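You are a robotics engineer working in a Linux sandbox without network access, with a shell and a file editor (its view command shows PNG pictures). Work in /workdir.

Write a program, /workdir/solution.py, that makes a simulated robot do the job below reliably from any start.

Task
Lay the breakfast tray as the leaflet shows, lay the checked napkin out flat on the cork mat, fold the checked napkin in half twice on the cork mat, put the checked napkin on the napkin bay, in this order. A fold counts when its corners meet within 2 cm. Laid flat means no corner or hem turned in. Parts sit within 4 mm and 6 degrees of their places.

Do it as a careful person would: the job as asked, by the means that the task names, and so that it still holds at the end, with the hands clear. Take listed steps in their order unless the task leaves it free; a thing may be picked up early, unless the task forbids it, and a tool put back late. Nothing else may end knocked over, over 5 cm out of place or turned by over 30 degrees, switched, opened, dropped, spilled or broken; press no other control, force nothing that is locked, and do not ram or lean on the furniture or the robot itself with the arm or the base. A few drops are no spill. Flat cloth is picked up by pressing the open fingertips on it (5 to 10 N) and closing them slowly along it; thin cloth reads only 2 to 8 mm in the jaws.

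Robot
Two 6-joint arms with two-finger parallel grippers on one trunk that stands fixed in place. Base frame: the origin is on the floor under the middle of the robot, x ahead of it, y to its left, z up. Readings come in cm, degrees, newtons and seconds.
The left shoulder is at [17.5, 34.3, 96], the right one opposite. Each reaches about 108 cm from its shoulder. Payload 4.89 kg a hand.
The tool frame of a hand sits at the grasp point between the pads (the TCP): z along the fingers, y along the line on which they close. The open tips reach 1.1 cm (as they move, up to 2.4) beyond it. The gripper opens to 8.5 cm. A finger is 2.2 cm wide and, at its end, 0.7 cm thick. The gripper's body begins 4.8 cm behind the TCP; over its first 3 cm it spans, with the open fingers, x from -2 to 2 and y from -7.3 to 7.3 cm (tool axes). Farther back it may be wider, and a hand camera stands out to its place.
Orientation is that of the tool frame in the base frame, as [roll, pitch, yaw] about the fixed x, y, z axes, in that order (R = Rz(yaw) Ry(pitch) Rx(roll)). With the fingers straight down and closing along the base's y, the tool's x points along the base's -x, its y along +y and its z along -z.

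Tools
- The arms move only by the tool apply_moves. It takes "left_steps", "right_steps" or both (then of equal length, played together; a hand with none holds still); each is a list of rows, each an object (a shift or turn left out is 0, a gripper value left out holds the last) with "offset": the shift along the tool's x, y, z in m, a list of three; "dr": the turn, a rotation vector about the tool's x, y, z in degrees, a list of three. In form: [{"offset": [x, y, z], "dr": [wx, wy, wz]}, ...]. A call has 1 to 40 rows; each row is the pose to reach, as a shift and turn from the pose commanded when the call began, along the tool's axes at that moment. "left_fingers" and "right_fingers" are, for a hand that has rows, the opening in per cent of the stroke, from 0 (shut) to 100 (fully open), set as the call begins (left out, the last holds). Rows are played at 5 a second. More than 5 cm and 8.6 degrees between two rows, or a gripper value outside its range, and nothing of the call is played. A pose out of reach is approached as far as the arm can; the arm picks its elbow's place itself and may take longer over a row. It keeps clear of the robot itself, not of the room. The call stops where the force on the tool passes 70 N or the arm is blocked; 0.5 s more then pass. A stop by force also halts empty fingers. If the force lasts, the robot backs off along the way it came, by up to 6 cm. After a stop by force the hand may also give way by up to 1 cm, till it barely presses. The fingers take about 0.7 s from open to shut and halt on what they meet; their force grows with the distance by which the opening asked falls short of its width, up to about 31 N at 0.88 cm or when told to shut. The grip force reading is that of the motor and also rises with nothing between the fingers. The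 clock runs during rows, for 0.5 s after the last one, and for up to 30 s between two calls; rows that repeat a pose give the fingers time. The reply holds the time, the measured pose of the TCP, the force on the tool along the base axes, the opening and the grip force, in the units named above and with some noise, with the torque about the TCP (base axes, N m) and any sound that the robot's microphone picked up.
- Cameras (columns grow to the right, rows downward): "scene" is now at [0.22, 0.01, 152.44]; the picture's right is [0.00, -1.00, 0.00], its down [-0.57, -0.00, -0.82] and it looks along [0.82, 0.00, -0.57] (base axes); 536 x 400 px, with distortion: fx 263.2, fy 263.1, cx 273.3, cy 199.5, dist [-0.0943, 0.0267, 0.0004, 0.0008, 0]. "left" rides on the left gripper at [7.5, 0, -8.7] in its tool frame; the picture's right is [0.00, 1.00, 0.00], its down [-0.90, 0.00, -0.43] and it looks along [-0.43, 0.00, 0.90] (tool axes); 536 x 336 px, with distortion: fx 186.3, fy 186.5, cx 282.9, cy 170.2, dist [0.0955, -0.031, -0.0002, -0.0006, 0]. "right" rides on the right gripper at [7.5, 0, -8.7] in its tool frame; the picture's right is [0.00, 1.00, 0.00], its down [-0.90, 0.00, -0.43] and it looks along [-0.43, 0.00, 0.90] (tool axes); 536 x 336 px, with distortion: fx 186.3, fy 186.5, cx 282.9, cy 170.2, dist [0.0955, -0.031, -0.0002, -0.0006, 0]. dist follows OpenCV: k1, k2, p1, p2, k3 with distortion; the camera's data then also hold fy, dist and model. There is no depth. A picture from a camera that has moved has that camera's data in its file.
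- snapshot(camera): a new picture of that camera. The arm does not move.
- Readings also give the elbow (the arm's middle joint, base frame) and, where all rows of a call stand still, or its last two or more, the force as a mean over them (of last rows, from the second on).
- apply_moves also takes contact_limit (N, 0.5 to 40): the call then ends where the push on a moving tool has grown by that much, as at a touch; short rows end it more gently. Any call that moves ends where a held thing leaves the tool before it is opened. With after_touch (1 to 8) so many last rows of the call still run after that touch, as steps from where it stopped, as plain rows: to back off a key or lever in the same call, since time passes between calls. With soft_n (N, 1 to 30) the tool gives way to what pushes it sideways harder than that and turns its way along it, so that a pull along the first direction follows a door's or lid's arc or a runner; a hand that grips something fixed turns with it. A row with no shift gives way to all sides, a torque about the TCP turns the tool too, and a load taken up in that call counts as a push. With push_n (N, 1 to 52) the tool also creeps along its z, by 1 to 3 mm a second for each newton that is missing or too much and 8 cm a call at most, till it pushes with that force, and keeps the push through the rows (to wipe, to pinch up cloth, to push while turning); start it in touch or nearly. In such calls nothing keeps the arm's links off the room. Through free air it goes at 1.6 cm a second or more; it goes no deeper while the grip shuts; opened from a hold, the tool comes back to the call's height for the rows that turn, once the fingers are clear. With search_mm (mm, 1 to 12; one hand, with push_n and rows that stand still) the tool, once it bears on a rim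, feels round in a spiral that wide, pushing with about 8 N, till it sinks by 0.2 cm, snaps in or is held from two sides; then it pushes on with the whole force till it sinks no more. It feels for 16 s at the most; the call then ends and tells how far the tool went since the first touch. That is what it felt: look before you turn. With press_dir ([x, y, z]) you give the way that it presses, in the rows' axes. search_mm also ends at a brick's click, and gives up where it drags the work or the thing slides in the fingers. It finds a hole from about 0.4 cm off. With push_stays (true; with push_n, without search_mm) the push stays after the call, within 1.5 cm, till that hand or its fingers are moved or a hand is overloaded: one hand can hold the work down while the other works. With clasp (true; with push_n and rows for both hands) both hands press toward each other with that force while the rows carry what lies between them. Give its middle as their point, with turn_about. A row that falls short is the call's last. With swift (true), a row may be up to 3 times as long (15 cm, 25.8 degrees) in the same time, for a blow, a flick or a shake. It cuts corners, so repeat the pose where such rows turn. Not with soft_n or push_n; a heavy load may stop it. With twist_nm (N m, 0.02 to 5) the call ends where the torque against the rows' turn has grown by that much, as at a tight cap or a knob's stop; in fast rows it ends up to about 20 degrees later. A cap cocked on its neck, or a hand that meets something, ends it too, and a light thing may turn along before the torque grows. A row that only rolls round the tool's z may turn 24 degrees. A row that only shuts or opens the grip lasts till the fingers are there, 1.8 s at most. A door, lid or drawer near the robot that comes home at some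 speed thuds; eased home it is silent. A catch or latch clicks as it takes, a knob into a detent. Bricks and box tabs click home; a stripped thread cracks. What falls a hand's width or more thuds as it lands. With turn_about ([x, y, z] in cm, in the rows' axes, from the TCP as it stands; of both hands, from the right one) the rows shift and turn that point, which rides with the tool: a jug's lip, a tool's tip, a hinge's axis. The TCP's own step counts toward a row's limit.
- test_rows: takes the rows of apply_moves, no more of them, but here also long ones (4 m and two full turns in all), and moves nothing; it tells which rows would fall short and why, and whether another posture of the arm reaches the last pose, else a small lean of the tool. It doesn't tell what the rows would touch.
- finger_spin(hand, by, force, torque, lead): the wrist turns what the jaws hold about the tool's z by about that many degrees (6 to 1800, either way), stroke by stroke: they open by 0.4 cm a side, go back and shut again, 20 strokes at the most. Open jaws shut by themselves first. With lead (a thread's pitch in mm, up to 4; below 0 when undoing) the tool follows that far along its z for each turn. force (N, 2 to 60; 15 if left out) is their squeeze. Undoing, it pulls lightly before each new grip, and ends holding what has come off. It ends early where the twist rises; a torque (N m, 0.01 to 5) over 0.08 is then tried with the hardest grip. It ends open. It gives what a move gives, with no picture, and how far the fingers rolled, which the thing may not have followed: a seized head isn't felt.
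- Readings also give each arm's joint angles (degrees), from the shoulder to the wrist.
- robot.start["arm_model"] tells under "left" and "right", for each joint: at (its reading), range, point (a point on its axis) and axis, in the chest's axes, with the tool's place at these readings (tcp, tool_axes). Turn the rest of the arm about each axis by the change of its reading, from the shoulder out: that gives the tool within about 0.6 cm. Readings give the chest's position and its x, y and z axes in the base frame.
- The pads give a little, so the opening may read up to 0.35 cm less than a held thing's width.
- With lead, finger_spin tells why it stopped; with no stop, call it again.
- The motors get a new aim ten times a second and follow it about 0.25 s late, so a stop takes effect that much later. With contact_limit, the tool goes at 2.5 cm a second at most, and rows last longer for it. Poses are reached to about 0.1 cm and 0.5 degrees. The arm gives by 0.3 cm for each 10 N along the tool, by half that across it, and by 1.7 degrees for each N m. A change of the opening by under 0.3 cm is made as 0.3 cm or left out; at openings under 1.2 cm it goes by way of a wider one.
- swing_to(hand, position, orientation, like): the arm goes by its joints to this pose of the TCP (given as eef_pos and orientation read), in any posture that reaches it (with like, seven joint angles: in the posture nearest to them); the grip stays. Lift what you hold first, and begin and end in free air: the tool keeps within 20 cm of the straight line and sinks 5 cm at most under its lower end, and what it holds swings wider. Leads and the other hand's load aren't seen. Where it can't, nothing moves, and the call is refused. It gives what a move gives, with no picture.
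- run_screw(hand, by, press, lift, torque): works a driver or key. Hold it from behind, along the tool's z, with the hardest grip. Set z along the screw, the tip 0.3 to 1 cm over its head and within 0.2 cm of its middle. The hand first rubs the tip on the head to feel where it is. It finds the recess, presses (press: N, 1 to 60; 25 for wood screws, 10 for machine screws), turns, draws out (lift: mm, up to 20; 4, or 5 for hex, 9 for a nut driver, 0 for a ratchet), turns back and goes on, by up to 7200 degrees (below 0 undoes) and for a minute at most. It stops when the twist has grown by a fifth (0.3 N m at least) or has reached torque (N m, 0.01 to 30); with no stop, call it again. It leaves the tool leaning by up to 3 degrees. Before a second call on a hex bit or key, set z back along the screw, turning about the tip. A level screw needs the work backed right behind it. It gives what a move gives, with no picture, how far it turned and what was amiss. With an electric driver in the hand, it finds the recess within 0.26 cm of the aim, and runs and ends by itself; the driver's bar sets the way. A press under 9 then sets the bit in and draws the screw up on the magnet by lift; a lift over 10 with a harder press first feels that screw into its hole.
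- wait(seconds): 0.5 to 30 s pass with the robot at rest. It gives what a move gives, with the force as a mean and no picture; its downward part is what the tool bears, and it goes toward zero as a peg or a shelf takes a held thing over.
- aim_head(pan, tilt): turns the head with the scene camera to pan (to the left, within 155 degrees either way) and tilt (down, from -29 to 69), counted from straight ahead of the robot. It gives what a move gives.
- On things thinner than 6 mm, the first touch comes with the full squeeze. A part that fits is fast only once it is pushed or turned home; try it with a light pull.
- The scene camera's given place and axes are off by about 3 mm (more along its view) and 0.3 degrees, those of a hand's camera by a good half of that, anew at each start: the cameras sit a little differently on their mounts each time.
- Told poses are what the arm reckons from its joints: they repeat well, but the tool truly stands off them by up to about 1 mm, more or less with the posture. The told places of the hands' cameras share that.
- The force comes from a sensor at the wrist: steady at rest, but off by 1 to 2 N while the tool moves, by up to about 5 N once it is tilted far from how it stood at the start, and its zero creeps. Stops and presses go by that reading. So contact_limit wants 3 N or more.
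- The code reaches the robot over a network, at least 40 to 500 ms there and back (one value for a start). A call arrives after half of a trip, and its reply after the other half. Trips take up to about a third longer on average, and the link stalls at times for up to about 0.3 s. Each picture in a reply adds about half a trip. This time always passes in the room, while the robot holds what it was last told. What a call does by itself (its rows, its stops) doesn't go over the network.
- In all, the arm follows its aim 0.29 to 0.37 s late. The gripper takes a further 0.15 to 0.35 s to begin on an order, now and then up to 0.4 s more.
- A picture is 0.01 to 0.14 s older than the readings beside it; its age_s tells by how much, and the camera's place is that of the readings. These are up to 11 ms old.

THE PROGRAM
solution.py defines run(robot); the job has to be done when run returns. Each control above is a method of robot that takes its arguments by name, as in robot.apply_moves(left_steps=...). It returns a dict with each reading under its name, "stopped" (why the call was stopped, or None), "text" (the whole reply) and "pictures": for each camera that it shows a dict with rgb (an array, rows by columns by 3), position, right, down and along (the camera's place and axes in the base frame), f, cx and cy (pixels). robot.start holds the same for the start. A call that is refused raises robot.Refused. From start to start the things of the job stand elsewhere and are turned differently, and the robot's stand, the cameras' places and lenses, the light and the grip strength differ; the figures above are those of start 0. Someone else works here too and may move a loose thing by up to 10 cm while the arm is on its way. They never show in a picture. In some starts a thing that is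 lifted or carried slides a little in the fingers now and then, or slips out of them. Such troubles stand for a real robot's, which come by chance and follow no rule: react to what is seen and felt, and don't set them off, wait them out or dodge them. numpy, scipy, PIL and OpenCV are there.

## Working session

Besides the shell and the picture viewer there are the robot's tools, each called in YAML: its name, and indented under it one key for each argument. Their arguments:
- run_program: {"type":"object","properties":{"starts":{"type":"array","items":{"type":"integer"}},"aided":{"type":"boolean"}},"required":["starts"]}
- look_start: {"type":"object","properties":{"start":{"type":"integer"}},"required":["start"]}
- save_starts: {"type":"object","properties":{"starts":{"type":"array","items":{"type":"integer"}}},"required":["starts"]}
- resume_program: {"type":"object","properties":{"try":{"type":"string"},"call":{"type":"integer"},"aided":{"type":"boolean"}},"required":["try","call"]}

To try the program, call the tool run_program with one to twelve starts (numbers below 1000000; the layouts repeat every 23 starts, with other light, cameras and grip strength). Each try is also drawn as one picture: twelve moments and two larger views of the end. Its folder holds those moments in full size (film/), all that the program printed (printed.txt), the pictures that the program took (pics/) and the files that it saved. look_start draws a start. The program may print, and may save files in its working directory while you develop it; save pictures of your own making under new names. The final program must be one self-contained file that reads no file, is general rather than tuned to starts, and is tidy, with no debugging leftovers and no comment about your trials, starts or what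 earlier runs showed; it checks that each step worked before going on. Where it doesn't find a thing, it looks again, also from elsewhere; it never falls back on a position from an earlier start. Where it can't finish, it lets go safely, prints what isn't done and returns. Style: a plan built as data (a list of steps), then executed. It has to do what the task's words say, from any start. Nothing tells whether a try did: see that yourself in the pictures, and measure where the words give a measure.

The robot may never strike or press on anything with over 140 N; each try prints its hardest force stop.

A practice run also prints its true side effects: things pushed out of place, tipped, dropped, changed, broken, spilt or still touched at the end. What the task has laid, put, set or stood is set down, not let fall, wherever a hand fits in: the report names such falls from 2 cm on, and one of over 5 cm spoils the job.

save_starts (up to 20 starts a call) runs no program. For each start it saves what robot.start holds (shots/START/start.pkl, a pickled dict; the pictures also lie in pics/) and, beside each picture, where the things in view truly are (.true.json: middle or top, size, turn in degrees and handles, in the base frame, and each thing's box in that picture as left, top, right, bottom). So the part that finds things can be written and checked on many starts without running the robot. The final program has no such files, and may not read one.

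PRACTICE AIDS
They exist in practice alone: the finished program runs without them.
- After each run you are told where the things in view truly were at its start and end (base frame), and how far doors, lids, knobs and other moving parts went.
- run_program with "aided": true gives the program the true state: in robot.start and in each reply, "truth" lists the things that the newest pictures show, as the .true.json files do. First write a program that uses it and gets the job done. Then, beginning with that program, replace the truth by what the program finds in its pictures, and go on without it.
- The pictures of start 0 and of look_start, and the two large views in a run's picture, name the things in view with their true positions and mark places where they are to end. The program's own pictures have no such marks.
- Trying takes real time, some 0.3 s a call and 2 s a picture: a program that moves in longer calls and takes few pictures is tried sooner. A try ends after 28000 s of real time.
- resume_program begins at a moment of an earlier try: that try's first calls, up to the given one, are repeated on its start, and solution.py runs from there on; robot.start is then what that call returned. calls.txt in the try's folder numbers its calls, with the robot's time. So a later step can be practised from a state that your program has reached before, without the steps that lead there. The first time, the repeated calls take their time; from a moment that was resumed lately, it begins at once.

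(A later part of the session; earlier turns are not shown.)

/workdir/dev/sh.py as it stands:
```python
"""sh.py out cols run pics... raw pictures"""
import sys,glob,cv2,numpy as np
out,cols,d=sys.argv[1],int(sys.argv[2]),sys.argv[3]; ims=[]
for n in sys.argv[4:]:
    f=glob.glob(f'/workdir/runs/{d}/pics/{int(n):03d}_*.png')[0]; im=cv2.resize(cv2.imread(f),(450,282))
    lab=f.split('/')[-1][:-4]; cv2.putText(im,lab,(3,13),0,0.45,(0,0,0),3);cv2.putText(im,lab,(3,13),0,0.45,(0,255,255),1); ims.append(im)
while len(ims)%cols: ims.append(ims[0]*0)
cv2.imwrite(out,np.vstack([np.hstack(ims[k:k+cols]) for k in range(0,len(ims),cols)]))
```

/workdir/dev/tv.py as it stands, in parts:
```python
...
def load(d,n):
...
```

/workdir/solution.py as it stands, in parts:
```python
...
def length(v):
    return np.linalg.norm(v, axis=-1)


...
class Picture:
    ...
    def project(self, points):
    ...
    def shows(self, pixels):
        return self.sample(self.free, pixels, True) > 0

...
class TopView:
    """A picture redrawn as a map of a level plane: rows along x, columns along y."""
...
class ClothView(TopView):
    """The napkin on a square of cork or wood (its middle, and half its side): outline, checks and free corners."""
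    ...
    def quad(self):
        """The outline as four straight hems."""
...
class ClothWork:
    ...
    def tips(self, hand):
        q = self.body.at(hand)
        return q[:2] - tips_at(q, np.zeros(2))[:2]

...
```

View /tmp/b.png

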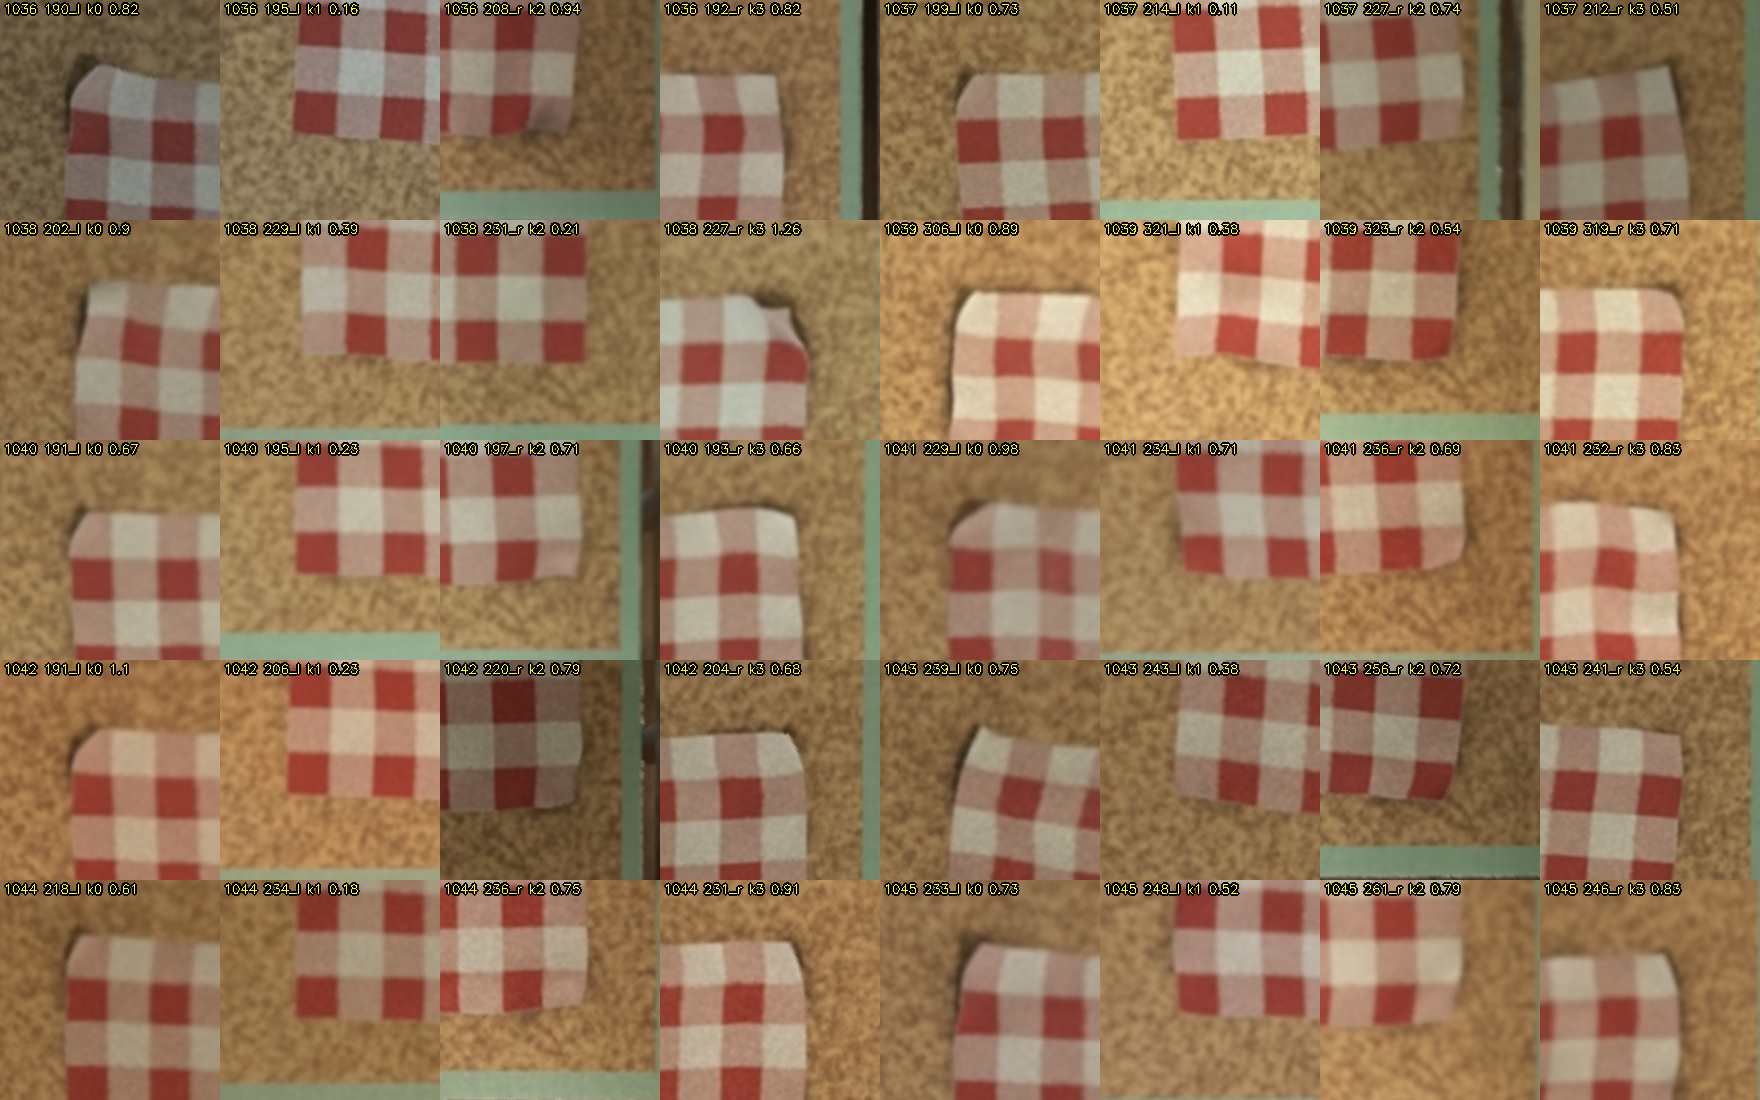

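View /workdir/runs/066_start1045/film.png

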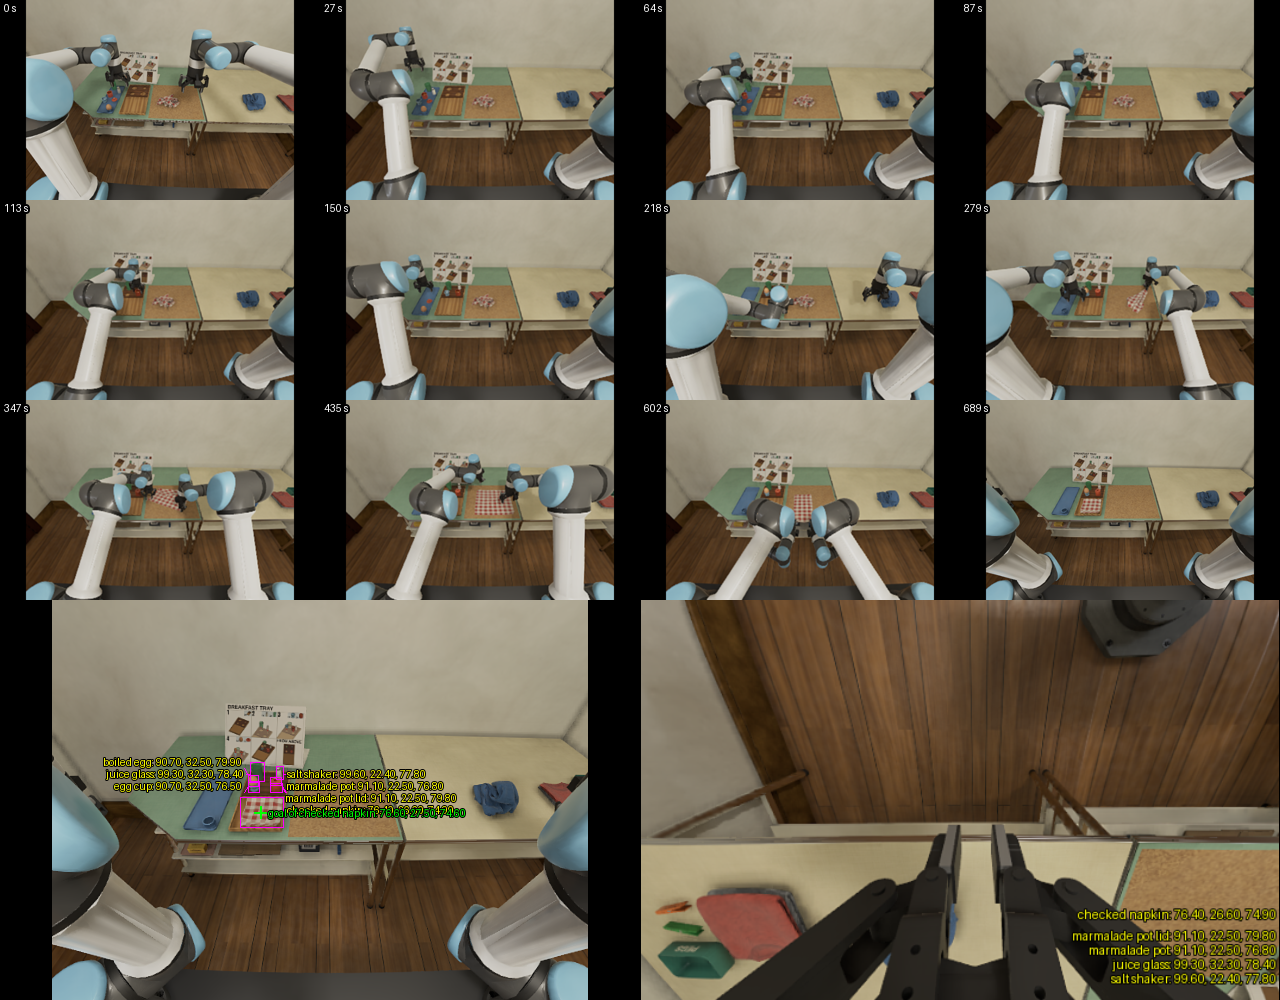

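```bash
cd /workdir/dev; ls ../runs/066_start1038/pics | grep png | sed -n 200,242p | tr '\n' ' '; echo; python3 - <<'E'
import glob,cv2,numpy as np
from tv import S,load
d='066_start1038'; M=np.array([85.,-17])
q=S.ClothView(load(d,'234L')[0],M).quad()
ims=[]
for f in sorted(glob.glob(f'/workdir/runs/{d}/pics/*.png')):
    f=f.split('/')[-1]; n=int(f[:3])
    if not 203<=n<=240 or 'scene' in f: continue
    pic,_=load(d,f[:3]+f[4].upper())
    p=np.r_[q.tips[3]+2*q.inward[3],74]
    if not pic.shows(pic.project(p[None]))[0] or S.length(pic.pos-p)>55: continue
    v=S.TopView(pic,p[:2],5,74.1,10/260); im=np.ascontiguousarray(v.rgb[:260,:260][::-1,::-1,::-1])
    lab=f'{f[:5]} d{S.length(pic.pos-p):.0f}'
    cv2.putText(im,lab,(3,13),0,0.45,(0,0,0),3);cv2.putText(im,lab,(3,13),0,0.45,(0,255,255),1); ims.append(im)
while len(ims)%7: ims.append(ims[0]*0)
cv2.imwrite('/tmp/c.png',np.vstack([np.hstack(ims[k:k+7]) for k in range(0,len(ims),7)]))
E
grep -n "def \|^[A-Z_, ]* = " ../solution.py | sed -n '/ 1[0-9][0-9][0-9]:\|^1[0-9][0-9][0-9]:/p'
```

```text
1002:    def pick(self, part, take):
1019:    def carry(self, put):
1043:    def lower(self, put):
1050:    def set_down(self, put, in_well=False):
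1066:    def sits(self, part, seat, pic=None):
1078:    def lay(self, part, place):
1097:    def set_free(self):
1109:PINCH_GAP, PINCH_INSET, PINCH_PUSH, SLIDE_PUSH = 3.4, 1.3, 7.0, 6.0
1110:TOP_LAYER_INSET = 6.0       # a pinch that far from a corner catches the top layer alone
1111:COMB_TILT = 48              # with more, the forearm comes down to the table
1112:TIP_FLAW, HEM_FLAW, DOUBTFUL_TIP, WHOLE_HEM = 1.15, 0.8, 0.85, NAPKIN - 1.6
1115:def other(hand):
1119:def together(steps):
1124:def tips_at(q, spot, height=0.0):
1131:def spine(hand, q):
1140:    def __init__(self, body, table):
1143:    def on_mat(self, dx, dy, height):
1146:    def parked(self, hand):
1149:    def alone(self, hand, q, gap):
1157:    def look(self, hand, target, distance, yaw=None, height=0.1):
1161:    def look_in_bay(self):
1166:    def survey(self):
1173:    def reaching(self, hand, spot, height, yaw):
1178:    def tips(self, hand):
1182:    def holds(self, hand, firmly=False):
1186:    def press(self, hands, push, **options):
1194:    def press_open(self, hand, q, **options):
1199:    def pinch(self, poses, slack=0.0, push=PINCH_PUSH, gap=PINCH_GAP):
1212:    def check_grip(self, hands=HANDS):
1216:    def let_go(self, hands, gap=3.0):
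1222:    def set_free(self):
1243:    def corner_grip(self, hand, tip, inward, partner=None):
1255:    def take(self, grips, inset=PINCH_INSET):
1283:    def lay_down(self, turn=0):
1292:        def pair(centre, height, width, share=1.0):
1316:    def draw_out(self, turn):
1334:    def take_one(self, corners, inset=PINCH_INSET):
1342:    def take_second(self, view, tip):
1355:    def open_heap(self, view, inset):
1383:    def hem_grips(self, left, right):
1388:    def free_hem(self, view):
1400:    def steadying(self, hand, middle, stroke):
1413:    def comb(self, middle, depth, place, inward):
1442:    def see_flaws(self, hand, tip, inward):
1449:    def smooth(self, quad, leeway):
1473:    def is_on_mat(self, points):
1476:    def clear_bay(self):
1486:    def lay_by_hem(self, grips):
1491:    def spread(self):
1525:TABLE_EDGE = -22.8      # from the mat's middle
1526:TRAY_GAP = 2.0          # the room that the work needs between the mat's side and the tray
1527:LINE_GRIP, HEM_GRIP = 13.3, 5.5     # each hand's distance from the cloth's middle, for the first and the second fold
1528:STACK_GRIP = (2.0, 2.9)     # from the four corners; a tip that stands up stays beside the fingers
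1529:LEVEL_DIP, SCOOP_GAP, LINE_GAP = 10.0, 4.6, 2.7
1530:OVERHANG_CHANGES = (0.0, -0.7, 0.4)     # from try to try: a limp hem hangs too steeply, a short one is missed
1531:SHEET, STRIP, SQUARE = np.array([[31.1, 31.1], [15.7, 31.1], [15.9, 15.7]])
1534:def line_poses(centre, height, way=0.0, tilt=0.0, splay=0):
1551:def hem_pose(hand, spot, height, dip, way=0.0, skew=0.0):
1562:def both_at_hem(centre, height, dip, way=0.0):
1567:def left_at_hem(spot, height, dip, way=0.0):
1571:def noses(grip, edge, back, height, dip=LEVEL_DIP, gap=SCOOP_GAP):
1581:def way_under(grip, edge):
1591:    def edge_at(self, y, room):
1597:    def feel_edge(self):
1611:    def see_as(self, size, near, short_by=0.0):
1624:    def take_line(self, middle, way):
1642:    def fold_once(self):
1659:    def slide(self, start, legs):
1672:    def turn_strip(self):
1679:    def overhang(self, size, edge, over):
1694:    def take_hem(self, grip, edge, least, most):
1709:    def hem_corner(self, hand, near):
1719:    def fold_again(self):
1725:        def follow(points, step, origin=edge, way=0.0):
1743:    def carry_to_bay(self):
1757:    def check_bay(self):
1777:LEAFLET = [(SALT, "far right"), (GLASS, "far left"), (POT, "near right"), (CUP, "near left"), (LID, POT), (EGG, CUP)]
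1778:SPREAD = Step("lay the napkin out flat", Spreading, Spreading.spread, tries=2)
1779:PLAN = [
1792:FRESH_STARTS = 3
1795:def attempt(what, action, *args):
1804:def run(robot):
```

View /tmp/c.png

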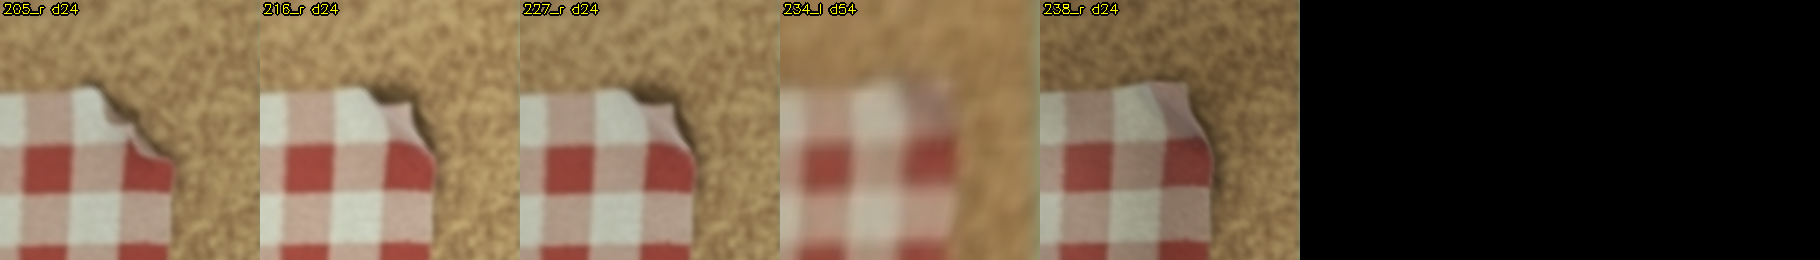

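```bash
cd /workdir; sed -n 905,1095p solution.py; sed -n 1385,1520p solution.py
```

```text
                   for well, seen, effect, weight in sightings]
            return np.r_[np.ravel(off) / 0.05, x[:6] / loose, x[6:] / [0.5, 0.5, 1.0]]

        fit = optimize.least_squares(misfit, np.zeros(9), loss="soft_l1")
        body.mount_error["left"] += fit.x[:6]
        table.move_tray(table.tray + fit.x[6:])

    def find_tray(self):
        self.find_boards()
        self.measure_wells()
        self.take_stock([part for part in PARTS if part not in self.table.stances])

    def take_stock(self, parts):
        """Looks for parts on and beside the tray, from other sides too if one of them is not seen."""
        table = self.table
        area, best = table.tray[:2] + [-3, 14], {part: (0.3, None) for part in parts}
        for shift, distance, yaw in (([-1, 9], 38, 0), ([11, 9], 26, -30), ([-7, 9], 26, 30),
                                     ([3, -8], 34, 0), ([-8, 16], 36, -20)):
            missing = [part for part in parts if best[part][0] < SURE + 0.06]
            if not missing:
                break
            pic = self.view(area + shift, distance, yaw)
            for part, toppled in product(missing, (False, True)):
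                if best[part][0] < SURE + 0.06:
                    found = [find_part(pic, part, stance, (22, 30))
                             for stance in likely_stances(part, area, toppled)[toppled:]]
                    best[part] = max(found + [best[part]], key=lambda f: f[0])
        for part, (_, stance) in best.items():
            table.stances.pop(part, None)
            if stance is not None:
                table.stances[part] = stance

    def examine(self, part, seat):
        """Looks at a part from three sides, for it may stand on anything or lie on its side."""
        stances = self.table.stances
        spot = placed(stances.pop(part), part.middle[None])[0]
        pics = [self.view(spot, 21 + part.middle[2], radial("left", spot) + turn) for turn in (0, -65, 65)]
        score, stance = find_stance(pics, part, spot, seat)
        if score > 0.3:
            stances[part] = stance

    def grip(self, part, stance, tilt, base):
        """The pose round a part, tilted from its axis, that is clearest of the other things: (merit, pose)."""
        table, options = self.table, [(-np.inf, None)]
        for spin in range(0, 360, 10):
            q = holding(part, stance, radial("left", stance) + spin, tilt)
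            if reaches("left", q) and reaches("left", hovering(q)):
                points = np.vstack([hand_points(q, part.grip[1] + JAW_ROOM), forearm_points("left", q)])
                room = min(1.5, table.clearance(points, (part, base)), 5 * (points[:, 2].min() - TRAY_FLOOR),
                           table.tray[0] + TRAY_SIZE[0] / 2 + 2 - points[:, 0].max())
                strain = abs(q[3] - radial("left", q)) / 150 + (length(q[4:]) / 30) ** 2 / 2
                options.append((room - strain - 6 * abs(axes(q)[2, 1]), q))
        return max(options, key=lambda o: o[0])

    def grips(self, part, seat, base):
        """Poses to take the part and to set it down, and its stance after that.

        That is its seat, unless it lies so that no grip can stand it up: then it is first laid in the empty bay."""
        stance, bay, options = self.table.stances[part], self.table.on_tray(BAY), []
        ways = [(seat, 0, tilt) for tilt in (range(0, 41, 4) if is_upright(stance) else range(-64, 65, 4))]
        if not is_upright(stance) and length(stance[:2] - bay) > 6:
            ways += [(lying(part, bay, way), 4.2, tilt) for way in (180, 240) for tilt in (-105, -90, -75, 75, 90, 105)]
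        for goal, detour, tilt in ways:
            (one, take), (two, put) = (self.grip(part, s, tilt, base) for s in (stance, goal))
            options.append((one + two - abs(tilt) / 50 - detour, take, put, goal))
        merit, *best = max(options, key=lambda o: o[0])
        if merit == -np.inf:
            raise Trouble(f"the {part.name} is out of reach")
        return best

    def approach(self, part, seat, base):
        """Brings the hand over the part, and follows the part if it has been moved; returns what grips does."""
        table = self.table
        for again in range(5):
            if part not in table.stances:
                self.take_stock([part])
            if part in table.stances and (again or self.disturbed or not is_upright(table.stances[part])):
                self.examine(part, seat)
            if part in table.stances:
                take, put, goal = self.grips(part, seat, base)
                self.travel(hovering(take))
                pic, expected = self.body.snap("left"), table.stances.pop(part)
                for thing, stance in table.stances.items():
                    score, seen = (0, stance) if thing in table.laid else find_part(pic, thing, stance, 11)
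                    if score > SURE and length(seen - stance) > 1:
                        table.stances[thing] = seen
                hidden = pic.shows(pic.project(placed(expected, part.cloud))).mean() < 0.75
                score, seen = (1.0, expected) if hidden else find_part(pic, part, expected, 11)
                if score > 0.3:
                    table.stances[part] = seen
                    if length(seen - expected) < 0.8:
                        return moved(take, (seen - expected)[:3]), put, goal
        raise Trouble(f"the {part.name} is not to be found")

    def holds(self, part, within=0.7):
        return abs(self.body.gap("left") - part.grip[1]) < min(within, 0.75 * part.squeeze)

    def pick(self, part, take):
        """Takes the part; returns how far it sits off the planned place in the fingers, in the tool's frame."""
        body, stance = self.body, self.table.stances[part]
        body.move({"left": moved(hovering(take), -2 * UP)}, {"left": part.grip[1] + JAW_ROOM}, rest=3)
        met = body.go({"left": take}, step=0.5, rest=1, contact_limit=5)
        if met and (is_upright(stance) or body.at("left")[2] > take[2] + 1.2):
            raise Trouble(f"the fingers met something on the way to the {part.name}")
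        score, seen = find_part(body.snap("left"), part, stance, 2)
        if score < 0.22 or length((seen - stance)[:3] @ axes(take) * [1, 0.4, 1]) > 0.8:
            raise Trouble(f"the {part.name} is not between the fingers")
        body.stay(["left"], max(0.0, part.grip[1] - part.squeeze), rows=5)
        if not self.holds(part):
            raise Trouble(f"the {part.name} is not in the grip")
        q, stance = body.at("left"), stance + 0.3 * (seen - stance)
        self.load = part, (placed(stance, part.cloud) - q[:3]) @ axes(q), q
        return ((stance - self.table.stances.pop(part))[:3] - (q - take)[:3]) @ axes(q) * [1, 0, 1]

    def carry(self, put):
        """Brings the load over a pose; it goes round the other parts, and no higher than it takes to clear the rims."""
        body, table = self.body, self.table
        (part, cloud, _), share = self.load, np.linspace(0, 1, 21)[:, None]
        straight = body.at("left") + share * (put - body.at("left"))
        shapes = np.array([np.vstack([q[:3] + cloud[::3] @ axes(q).T, hand_points(q, part.grip[1])]) for q in straight])
        aside, options = np.r_[unit(heading(put - straight[0]) + 90), 0], []
        for bow, wave in product(range(-10, 11, 2), (-3, 0, 3)):
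            bend = (bow * np.sin(np.pi * share) + wave * np.sin(2 * np.pi * share)) * aside
            points = shapes + bend[:, None]
            below = np.where(points[..., 0] < table.tray[0] + TRAY_SIZE[0] / 2 + 1.5, TRAY_RIM, HOVER_Z)
            for middle, radius, top in table.things():
                below = np.maximum(below, top * (length(points[..., :2] - middle) < radius + 0.7))
            lift = ndimage.maximum_filter1d((below + 1.6 - points[..., 2]).max(1), 3)
            way = straight + np.pad(bend + lift[:, None] * UP, ((0, 0), (0, 3)))
            options.append((length(np.diff(way[:, :3], axis=0)).sum() + 5 * lift.mean(), way))
        way = next((way for _, way in sorted(options, key=lambda o: o[0])
                    if all(reaches("left", q) for q in way[5:-5])), None)
        if way is None:
            raise Trouble(f"there is no way for the {part.name}")
        body.move({"left": np.vstack([way[:1], way])}, step=2.2, rest=1)
        if not self.holds(part):
            raise Trouble(f"the {part.name} has slipped in the fingers")

    def lower(self, put):
        """Lowers the load till it touches; returns how high over the expected pose that is."""
        body = self.body
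        touched = body.go({"left": moved(put, -1.2 * UP)}, step=0.2, contact_limit=3.5)
        body.stay(["left"], rows=2)
        return body.at("left")[2] - put[2] if touched else -1.2

    def set_down(self, put, in_well=False):
        """Sets the load down and lets go; tells whether it touched at the expected height.

        If it touches early at a well, it may stand on the rim; then the hand tries a little to each side."""
        body, (part, *_) = self.body, self.load
        high = first = self.lower(put)
        for nudge in NUDGES if in_well and first > 0.35 else ():
            body.move({"left": [moved(body.at("left"), (first - high + 0.7) * UP),
                                moved(put, [*nudge, first + 0.7])]}, rest=2)
            high = self.lower(moved(put, nudge))
            if high < first - 0.3:
                break
        body.stay(["left"], part.grip[1] + JAW_ROOM, rows=5)
        self.load = None
        return abs(high) < 0.22

    def sits(self, part, seat, pic=None):
        """Whether the part is in its seat; it is looked at from all sides unless the picture leaves no doubt."""
        stances = self.table.stances
        score, stances[part] = find_part(pic, part, seat, 3) if pic else (0, seat)
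        if score < SURE or length(stances[part] - seat) > 0.25:
            stances[part] = seat
            self.examine(part, seat)
        if part not in stances:
            return False
        off = placed(stances[part], part.middle[None])[0] - part.middle - seat[:3]
        return length(off[:2]) < 0.8 and abs(off[2]) < (0.8 if part is EGG else 0.4) and is_upright(stances[part])

    def lay(self, part, place):
        body, table = self.body, self.table
        if self.disturbed:
            self.find_tray()
        seat = table.seat(place)
        for _ in range(2):
            take, put, goal = self.approach(part, seat, place)
            put = moved(put, -axes(put) @ self.pick(part, take))
            self.carry(put)
            home = self.set_down(put, goal is seat and place in WELLS)
            self.travel(np.r_[put[:2], max(HOVER_Z, seat[2] + 2 * part.middle[2] + 4), put[3:]])
            table.stances[part] = goal
            if goal is seat:
                break
        if goal is not seat or not self.sits(part, seat, body.snap("left") if home else None):
            raise Trouble(f"the {part.name} does not sit in its place")
        table.laid[part] = place
        self.disturbed = length((table.stances[part] - seat)[:2]) > 0.3
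                 "right": (right, self.corner_grip("right", right.tip, right.inward, left.tip))}
        return grips if all(q is not None for _, q in grips.values()) else None

    def free_hem(self, view):
        """Grips at the two ends of a whole hem that lies open, or None."""
        corners, options = [c for c in view.corners() if c.score > 0.62], []
        for a in corners:
            for b in corners:
                hem = a.tip - b.tip
                askew = max(min(abs(wrap(heading(e) - heading(hem), 0, 180)) for e in c.edges) for c in (a, b))
                if (a.score + b.score > 1.55 and NAPKIN - 3 < length(hem) < NAPKIN + 1.5
                        and askew < 15 and hem[1] > 0.4 * NAPKIN):
                    options.append((a.score + b.score + 0.2 * ((a.kind + b.kind) % 2), self.hem_grips(a, b)))
        return max((o for o in options if o[1]), key=lambda o: o[0], default=(0, None))[1]

    def steadying(self, hand, middle, stroke):
        """The pose in which a hand holds the napkin down against the other one's stroke and clear of it, or None."""
        busy, options = np.vstack([spine(other(hand), q) for q in stroke]), []
        pull = (stroke[2] - stroke[1])[:2]
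        for spot in middle + grid(10, 2.5)[..., :2].reshape(-1, 2):
            q = leaning(hand, np.r_[spot, TABLE_Z + 10], radial(hand, spot), level_tips=True, most=24)
            if q is not None and self.table.room(q := tips_at(q, spot), STROKE) > 1:
                apart = length(spine(hand, q)[:, None] - busy).min()
                askew = abs(wrap(heading(stroke[1][:2] - spot) - heading(pull)))
                if apart > 20:
                    options.append((min(apart, 25) - askew / 5 - length(q[4:]) / 8, q))
        return max(options, key=lambda o: o[0], default=(0, None))[1]

    def comb(self, middle, depth, place, inward):
        """Strokes outward just over the cloth with the shut fingertips, to turn a flap back; False if out of reach."""
        body = self.body
        stroke = [(2 * depth + 2.2, 7), (2 * depth + 2.2, 0.1), (0.3, 0.1), (0.3, 5)]
        options = []
        for hand, roll, turn in product(HANDS, (0, 90, 180, 270), (-30, 0, 30)):
            way = radial(hand, place)
            yaw = wrap(heading(inward) + 90 + roll, way)
            for tilt in range(0, COMB_TILT + 1, 4):
                poses = [tips_at(pose(np.zeros(3), yaw, tilt * unit(way + turn)), place + s * inward, z)
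                         for s, z in stroke]
                if all(reaches(hand, q) for q in poses[::-1]):
                    if min(self.table.room(q) for q in poses) > 0.9:
                        cost = tilt + roll % 180 / 4 + abs(yaw - way) / 15 + 2 * SIDE[hand] * (middle - place)[1]
                        options.append((cost, hand, poses))
                    break
        if not options:
            return False
        _, hand, poses = min(options, key=lambda o: o[0])
        helper, hold = other(hand), self.steadying(other(hand), middle, poses)
        self.alone(hand, within_reach(hand, moved(poses[0], 3 * UP)), 0)
        if hold is not None:
            body.move({helper: moved(hold, 7 * UP)}, {helper: STROKE}, rest=1)
            self.press_open(helper, hold, push_stays=True)
        body.move({hand: [poses[0], moved(poses[1], 1.5 * UP)]}, step=3)
        body.move({hand: poses[1:3]}, step=0.7, rest=1)
        body.move({hand: [moved(poses[2], 1.0 * UP), poses[3]]}, {hand: 2.0}, step=0.7)
        return True

    def see_flaws(self, hand, tip, inward):
        """A corner's flaws from close by (see ClothView.flaws), or None."""
        yaw = wrap(heading(inward) + 90, radial(hand, tip), 180)
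        self.alone(hand, view_pose(hand, np.r_[tip + 2 * inward, TABLE_Z], 24, yaw), STROKE)
        view = ClothView(self.body.snap(hand), self.table.mat, tip + 5 * inward, 14.0, 0.08)
        return view.flaws(tip, inward) if view.area > 60 else None

    def smooth(self, quad, leeway):
        """Looks at each corner from close by and turns back what is turned in; tells whether all is flat.

        From above a tip that is turned in looks like one that only stands up, so a doubtful one is combed once to
        be sure. A standing tip springs back; leeway is how much more of that will do."""
        drift = np.zeros(2)
        for k, hand in ((0, "left"), (3, "right"), (1, "left"), (2, "right")):
            before, home = np.inf, None
            for combed in range(5):
                flaws = self.see_flaws(hand, quad.tips[k] + drift, quad.inward[k])
                if flaws is None:
                    return False
                home = home if combed else flaws[0][1] - drift
                drift = flaws[0][1] - home
                limits = (TIP_FLAW if combed else DOUBTFUL_TIP, HEM_FLAW, HEM_FLAW)
                excess = [flaw[0] - most for flaw, most in zip(flaws, limits)]
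                worst = max(flaw[0] - most for flaw, most in zip(flaws, (TIP_FLAW, HEM_FLAW, HEM_FLAW)))
                stuck, before = combed == 4 or worst > before - 0.1, worst
                if max(excess) < leeway * stuck:
                    break
                if (stuck and combed > 1) or not self.comb(quad.middle + drift, *flaws[np.argmax(excess)]):
                    return False
        return self.is_on_mat(quad.tips + drift)

    def is_on_mat(self, points):
        return np.abs(points - self.table.mat).max() < MAT_HALF

    def clear_bay(self):
        """Takes a napkin that has come unfolded in the bay back to the mat."""
        view = self.look_in_bay()
        if view.area > 80:
            q = tips_at(pose(np.zeros(3)), view.middle, 1.5)
            self.body.move({"left": moved(q, 8 * UP)})
            self.pinch({"left": q})
            self.body.move({"left": moved(q, [-6, 0, 28])})
            self.set_free()

    def lay_by_hem(self, grips):
        self.take(grips)
        if not self.lay_down():
            raise Trouble("the hands did not hold one hem")

    def spread(self):
        """Lays the napkin down again and again till it is flat; a way that has not helped is not repeated."""
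        hem_tries, failed, leeway, heap_area = 0, False, 0.1, 0.0
        if self.table.napkin is not None:
            self.clear_bay()
            heap_area = NAPKIN ** 2 / 2
        while self.body.has_time():
            view = self.survey()
            quad = view.quad() if view.area > 0.87 * NAPKIN ** 2 else None
            try:
                if quad and quad.sides.min() > WHOLE_HEM and self.is_on_mat(quad.tips) and not failed:
                    if self.smooth(quad, leeway):
                        return
                    view, hem_tries, leeway = self.survey(), 0, min(0.5, leeway + 0.15)
                    quad = view.quad()
                if quad and hem_tries < (3 if quad.sides[2] > WHOLE_HEM and not failed else 1):
                    grips = self.hem_grips(quad.corner(1), quad.corner(2))
                else:
                    grips = None if hem_tries else self.free_hem(view)
                hem_tries, failed = hem_tries + 1 if grips else 0, False
                if grips:
                    self.lay_by_hem(grips)
                else:
                    doubled, heap_area = 250 < view.area < min(1.15 * heap_area, 0.7 * NAPKIN ** 2), view.area
                    self.open_heap(view, TOP_LAYER_INSET if doubled else PINCH_INSET)
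            except Trouble as trouble:
                print(f"laying the napkin out anew: {trouble}")
                failed = True
                self.set_free()
        raise Trouble("the napkin does not come to lie flat")
```

```bash
cd /workdir/dev; for s in 1038 1044 1043; do echo == $s; sed -n 1,125p ../runs/066_start$s/calls.txt | awk '{printf "%s | ", substr($0,1,38)} END{print ""}' | cut -c1-3800; ls ../runs/066_start$s/pics | grep png | head -45 | tr '\n' ' '; echo; done
```

```text
== 1038
1 2.4 s apply_moves | 2 3.6 s aim_head | 3 3.8 s snapshot | 4 8.5 s apply_moves | 5 8.7 s snapshot | 6 11.2 s apply_moves | 7 11.4 s snapshot | 8 14.2 s apply_moves | 9 14.4 s snapshot | 10 18.6 s apply_moves | 11 18.8 s snapshot | 12 21.6 s apply_moves | 13 21.9 s snapshot | 14 24.7 s apply_moves | 15 24.9 s snapshot | 16 28.4 s apply_moves | 17 28.6 s snapshot | 18 30.7 s apply_moves | 19 33.5 s apply_moves | 20 33.7 s snapshot | 21 36.3 s apply_moves | 22 42.0 s apply_moves | 23 46.2 s apply_moves | 24 47.5 s apply_moves | 25 49.7 s apply_moves | 26 51.1 s apply_moves | 27 53.2 s apply_moves | 28 53.4 s snapshot | 29 56.6 s apply_moves | 30 56.8 s snapshot | 31 58.8 s apply_moves | 32 61.2 s apply_moves | 33 61.4 s snapshot | 34 63.8 s apply_moves | 35 69.5 s apply_moves | 36 73.7 s apply_moves | 37 75.0 s apply_moves | 38 77.4 s apply_moves | 39 78.6 s apply_moves | 40 80.0 s apply_moves | 41 80.2 s snapshot | 42 83.6 s apply_moves | 43 83.8 s snapshot | 44 85.8 s apply_moves | 45 89.2 s apply_moves | 46 89.4 s snapshot | 47 91.9 s apply_moves | 48 97.6 s apply_moves | 49 101.8 s apply_moves | 50 103.1 s apply_moves | 51 105.3 s apply_moves | 52 106.5 s apply_moves | 53 108.0 s apply_moves | 54 108.1 s snapshot | 55 111.6 s apply_moves | 56 111.8 s snapshot | 57 113.7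 s apply_moves | 58 117.1 s apply_moves | 59 117.3 s snapshot | 60 119.9 s apply_moves | 61 125.6 s apply_moves | 62 129.5 s apply_moves | 63 130.8 s apply_moves | 64 133.0 s apply_moves | 65 134.2 s apply_moves | 66 135.7 s apply_moves | 67 135.9 s snapshot | 68 138.5 s apply_moves | 69 138.7 s snapshot | 70 141.1 s apply_moves | 71 144.7 s apply_moves | 72 144.9 s snapshot | 73 147.3 s apply_moves | 74 148.7 s apply_moves | 75 151.5 s apply_moves | 76 151.7 s snapshot | 77 154.4 s apply_moves | 78 154.6 s snapshot | 79 157.4 s apply_moves | 80 157.6 s snapshot | 81 161.8 s apply_moves | 82 162.1 s snapshot | 83 164.9 s apply_moves | 84 165.2 s snapshot | 85 167.6 s apply_moves | 86 167.8 s snapshot | 87 170.9 s apply_moves | 88 171.1 s snapshot | 89 176.1 s apply_moves | 90 176.3 s snapshot | 91 181.7 s apply_moves | 92 181.8 s snapshot | 93 184.3 s apply_moves | 94 187.9 s apply_moves | 95 188.1 s snapshot | 96 190.7 s apply_moves | 97 196.5 s apply_moves | 98 200.1 s apply_moves | 99 201.3 s apply_moves | 100 203.7 s apply_moves | 101 204.9 s apply_moves | 102 206.3 s apply_moves | 103 206.5 s snapshot | 104 209.7 s apply_moves | 105 209.9 s snapshot | 106 211.7 s apply_moves | 107 215.2 s apply_moves | 108 215.4 s snapshot | 109 217.7 s apply_moves | 110 223.4 s apply_moves | 111 227.7 s apply_moves | 112 229.0 s apply_moves | 113 231.2 s apply_moves | 114 232.4 s apply_moves | 115 233.8 s apply_moves | 116 234.1 s snapshot | 117 237.6 s apply_moves | 118 240.8 s apply_moves | 119 243.4 s apply_moves | 120 246.0 s apply_moves | 121 249.7 s apply_moves | 122 249.9 s snapshot | 123 252.2 s apply_moves | 124 252.4 s snapshot | 125 254.5 s apply_moves | 
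000_left.png 000_right.png 000_scene.png 003_scene.png 005_left.png 008_left.png 010_left.png 013_left.png 015_left.png 018_left.png 020_left.png 024_left.png 036_left.png 038_left.png 042_left.png 054_left.png 056_left.png 060_left.png 071_left.png 074_left.png 077_left.png 087_left.png 090_left.png 093_left.png 098_left.png 100_left.png 103_left.png 105_left.png 107_left.png 110_left.png 112_left.png 114_left.png 117_left.png 120_left.png 129_left.png 132_left.png 135_left.png 144_left.png 151_right.png 154_right.png 157_right.png 166_left.png 172_left.png 188_right.png 191_left.png 
== 1044
1 2.7 s apply_moves | 2 3.9 s aim_head | 3 4.0 s snapshot | 4 7.9 s apply_moves | 5 7.9 s snapshot | 6 10.2 s apply_moves | 7 10.3 s snapshot | 8 12.8 s apply_moves | 9 12.9 s snapshot | 10 16.8 s apply_moves | 11 16.9 s snapshot | 12 19.4 s apply_moves | 13 19.5 s snapshot | 14 22.1 s apply_moves | 15 22.4 s snapshot | 16 25.4 s apply_moves | 17 25.4 s snapshot | 18 27.3 s apply_moves | 19 30.0 s apply_moves | 20 30.0 s snapshot | 21 32.4 s apply_moves | 22 37.9 s apply_moves | 23 42.0 s apply_moves | 24 43.1 s apply_moves | 25 45.2 s apply_moves | 26 46.3 s apply_moves | 27 48.2 s apply_moves | 28 48.2 s snapshot | 29 51.3 s apply_moves | 30 51.4 s snapshot | 31 53.1 s apply_moves | 32 55.4 s apply_moves | 33 55.5 s snapshot | 34 57.9 s apply_moves | 35 63.5 s apply_moves | 36 67.4 s apply_moves | 37 68.5 s apply_moves | 38 70.5 s apply_moves | 39 71.6 s apply_moves | 40 72.9 s apply_moves | 41 73.0 s snapshot | 42 76.0 s apply_moves | 43 76.1 s snapshot | 44 77.8 s apply_moves | 45 81.1 s apply_moves | 46 81.2 s snapshot | 47 83.6 s apply_moves | 48 89.1 s apply_moves | 49 93.3 s apply_moves | 50 94.3 s apply_moves | 51 96.7 s apply_moves | 52 97.7 s apply_moves | 53 99.0 s apply_moves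 | 54 99.1 s snapshot | 55 103.3 s apply_moves | 56 103.4 s snapshot | 57 105.1 s apply_moves | 58 108.4 s apply_moves | 59 108.5 s snapshot | 60 110.6 s apply_moves | 61 116.2 s apply_moves | 62 119.3 s apply_moves | 63 120.4 s apply_moves | 64 121.9 s apply_moves | 65 124.3 s apply_moves | 66 125.3 s apply_moves | 67 127.4 s apply_moves | 68 128.5 s apply_moves | 69 129.8 s apply_moves | 70 129.9 s snapshot | 71 132.8 s apply_moves | 72 132.8 s snapshot | 73 134.4 s apply_moves | 74 137.7 s apply_moves | 75 137.8 s snapshot | 76 140.3 s apply_moves | 77 141.4 s apply_moves | 78 144.3 s apply_moves | 79 144.3 s snapshot | 80 146.7 s apply_moves | 81 146.7 s snapshot | 82 149.3 s apply_moves | 83 149.4 s snapshot | 84 153.5 s apply_moves | 85 153.6 s snapshot | 86 156.3 s apply_moves | 87 156.3 s snapshot | 88 158.8 s apply_moves | 89 158.9 s snapshot | 90 161.8 s apply_moves | 91 161.8 s snapshot | 92 166.6 s apply_moves | 93 166.6 s snapshot | 94 171.9 s apply_moves | 95 171.9 s snapshot | 96 174.1 s apply_moves | 97 177.4 s apply_moves | 98 177.5 s snapshot | 99 179.8 s apply_moves | 100 185.6 s apply_moves | 101 188.8 s apply_moves | 102 189.9 s apply_moves | 103 192.0 s apply_moves | 104 192.9 s apply_moves | 105 194.8 s apply_moves | 106 194.9 s snapshot | 107 198.2 s apply_moves | 108 198.3 s snapshot | 109 199.9 s apply_moves | 110 203.2 s apply_moves | 111 203.3 s snapshot | 112 205.6 s apply_moves | 113 211.3 s apply_moves | 114 215.5 s apply_moves | 115 216.6 s apply_moves | 116 218.7 s apply_moves | 117 219.7 s apply_moves | 118 221.0 s apply_moves | 119 221.1 s snapshot | 120 224.7 s apply_moves | 121 227.6 s apply_moves | 122 230.4 s apply_moves | 123 232.9 s apply_moves | 124 236.4 s apply_moves | 125 236.5 s snapshot | 
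000_left.png 000_right.png 000_scene.png 003_scene.png 005_left.png 008_left.png 010_left.png 013_left.png 015_left.png 018_left.png 020_left.png 024_left.png 036_left.png 038_left.png 042_left.png 052_left.png 055_left.png 059_left.png 069_left.png 072_left.png 075_left.png 089_left.png 091_left.png 095_left.png 100_left.png 102_left.png 104_left.png 107_left.png 109_left.png 111_left.png 114_left.png 116_left.png 119_left.png 122_left.png 131_left.png 134_left.png 137_left.png 146_left.png 153_right.png 156_right.png 159_right.png 168_left.png 184_right.png 187_left.png 188_right.png 
== 1043
1 3.0 s apply_moves | 2 4.1 s aim_head | 3 4.2 s snapshot | 4 8.4 s apply_moves | 5 8.5 s snapshot | 6 11.0 s apply_moves | 7 11.0 s snapshot | 8 13.7 s apply_moves | 9 13.7 s snapshot | 10 17.8 s apply_moves | 11 17.8 s snapshot | 12 20.5 s apply_moves | 13 20.5 s snapshot | 14 23.3 s apply_moves | 15 23.3 s snapshot | 16 27.1 s apply_moves | 17 27.1 s snapshot | 18 29.6 s apply_moves | 19 32.4 s apply_moves | 20 32.4 s snapshot | 21 34.9 s apply_moves | 22 40.5 s apply_moves | 23 44.1 s apply_moves | 24 45.3 s apply_moves | 25 47.8 s apply_moves | 26 49.0 s apply_moves | 27 51.0 s apply_moves | 28 52.4 s apply_moves | 29 52.5 s snapshot | 30 55.7 s apply_moves | 31 55.7 s snapshot | 32 61.0 s apply_moves | 33 61.0 s snapshot | 34 67.1 s apply_moves | 35 67.2 s snapshot | 36 69.0 s apply_moves | 37 71.3 s apply_moves | 38 71.4 s snapshot | 39 73.8 s apply_moves | 40 75.5 s apply_moves | 41 77.8 s apply_moves | 42 78.8 s apply_moves | 43 81.8 s apply_moves | 44 81.8 s snapshot | 45 84.3 s apply_moves | 46 84.3 s snapshot | 47 87.0 s apply_moves | 48 87.1 s snapshot | 49 91.2 s apply_moves | 50 91.2 s snapshot | 51 93.9 s apply_moves | 52 93.9 s snapshot | 53 96.6 s apply_moves | 54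 96.6 s snapshot | 55 98.7 s apply_moves | 56 98.8 s snapshot | 57 101.8 s apply_moves | 58 101.8 s snapshot | 59 106.6 s apply_moves | 60 106.7 s snapshot | 61 112.3 s apply_moves | 62 112.3 s snapshot | 63 114.0 s apply_moves | 64 116.4 s apply_moves | 65 116.4 s snapshot | 66 118.6 s apply_moves | 67 124.2 s apply_moves | 68 128.1 s apply_moves | 69 129.2 s apply_moves | 70 131.4 s apply_moves | 71 132.5 s apply_moves | 72 133.9 s apply_moves | 73 133.9 s snapshot | 74 136.6 s apply_moves | 75 136.7 s snapshot | 76 138.3 s apply_moves | 77 141.7 s apply_moves | 78 141.7 s snapshot | 79 144.0 s apply_moves | 80 149.6 s apply_moves | 81 153.7 s apply_moves | 82 154.8 s apply_moves | 83 157.0 s apply_moves | 84 158.1 s apply_moves | 85 159.5 s apply_moves | 86 159.5 s snapshot | 87 163.2 s apply_moves | 88 163.3 s snapshot | 89 165.0 s apply_moves | 90 168.4 s apply_moves | 91 168.4 s snapshot | 92 170.9 s apply_moves | 93 176.4 s apply_moves | 94 180.6 s apply_moves | 95 181.7 s apply_moves | 96 183.9 s apply_moves | 97 185.0 s apply_moves | 98 186.4 s apply_moves | 99 186.4 s snapshot | 100 188.9 s apply_moves | 101 189.0 s snapshot | 102 190.7 s apply_moves | 103 194.2 s apply_moves | 104 194.3 s snapshot | 105 196.7 s apply_moves | 106 202.5 s apply_moves | 107 205.9 s apply_moves | 108 207.1 s apply_moves | 109 209.2 s apply_moves | 110 210.2 s apply_moves | 111 212.2 s apply_moves | 112 212.2 s snapshot | 113 215.8 s apply_moves | 114 215.9 s snapshot | 115 217.6 s apply_moves | 116 220.9 s apply_moves | 117 221.0 s snapshot | 118 223.6 s apply_moves | 119 229.2 s apply_moves | 120 233.4 s apply_moves | 121 234.6 s apply_moves | 122 236.8 s apply_moves | 123 237.9 s apply_moves | 124 239.2 s apply_moves | 125 239.3 s snapshot | 
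000_left.png 000_right.png 000_scene.png 003_scene.png 005_left.png 008_left.png 010_left.png 013_left.png 015_left.png 018_left.png 020_left.png 024_left.png 036_left.png 039_left.png 042_left.png 045_left.png 048_left.png 056_left.png 058_left.png 061_left.png 063_left.png 066_left.png 068_left.png 070_left.png 073_left.png 075_left.png 078_left.png 081_left.png 091_left.png 094_left.png 097_left.png 107_left.png 110_left.png 113_left.png 123_left.png 125_left.png 128_left.png 138_left.png 140_left.png 144_left.png 153_left.png 160_right.png 162_right.png 165_right.png 174_right.png 
```

```bash
cd /workdir/dev; python3 sh.py /tmp/d1.png 4 066_start1038 90 93 117 129; python3 sh.py /tmp/d2.png 4 066_start1044 91 95 119 131; python3 sh.py /tmp/d3.png 4 066_start1043 48 56 73 91; python3 -c "
import cv2,numpy as np
cv2.imwrite('/tmp/d.png',np.vstack([cv2.imread(f'/tmp/d{k}.png') for k in (1,2,3)]))"; cmp final066.py ../solution.py && echo same; sed -n 1770,1822p ../solution.py; grep -n -i "open(\|truth\|pickle\|imwrite\|start 1\|run 0" ../solution.py
```

```text
same
    worker: type
    action: callable
    args: tuple = ()
    tries: int = 3              # in a row
    back_to: "Step" = None      # where to go on if the step's work is undone, or its tries are used up


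LEAFLET = [(SALT, "far right"), (GLASS, "far left"), (POT, "near right"), (CUP, "near left"), (LID, POT), (EGG, CUP)]
SPREAD = Step("lay the napkin out flat", Spreading, Spreading.spread, tries=2)
PLAN = [
    Step("find the tray, the mat and the parts", TrayWork, TrayWork.find_tray),
    *(Step(f"lay the {part.name} on the tray", TrayWork, TrayWork.lay, (part, place), tries=6)
      for part, place in LEAFLET),
    Step("feel for the table's edge", Folding, Folding.feel_edge),
    SPREAD,
    Step("fold the napkin in half", Folding, Folding.fold_once, back_to=SPREAD),
    Step("turn the folded napkin", Folding, Folding.turn_strip, back_to=SPREAD),
    Step("fold the napkin in half again", Folding, Folding.fold_again, back_to=SPREAD),
    Step("look where the tray stands", TrayWork, TrayWork.find_boards),
    Step("put the napkin on the napkin bay", Folding, Folding.carry_to_bay, back_to=SPREAD),
    Step("check the napkin in the bay", Folding, Folding.check_bay, back_to=SPREAD),
]
FRESH_STARTS = 3


def attempt(what, action, *args):
    """Runs an action; returns what went wrong, or None."""
    try:
        action(*args)
    except Exception as mishap:
        print(f"{what}: {mishap}")
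        return mishap


def run(robot):
    body, table = Body(robot), Table()
    workers = {kind: kind(body, table) for kind in (TrayWork, Spreading, Folding)}
    index = failures = restarts = 0
    while index < len(PLAN):
        step = PLAN[index]
        mishap = attempt(step.what, step.action, workers[step.worker], *step.args)
        if mishap is None:
            index, failures = index + 1, 0
            continue
        attempt("let go", workers[step.worker].set_free)
        failures += 1
        if isinstance(mishap, Undone) or failures == step.tries:
            if step.back_to is None or restarts == FRESH_STARTS:
                break
            index, failures, restarts = PLAN.index(step.back_to), 0, restarts + 1
    attempt("clear the hands", body.park)
    print("Not done: " + "; ".join(step.what for step in PLAN[index:]) if index < len(PLAN) else "The job is done.")
1194:    def press_open(self, hand, q, **options):
1436:            self.press_open(helper, hold, push_stays=True)
1668:        self.press_open(hand, q)
```

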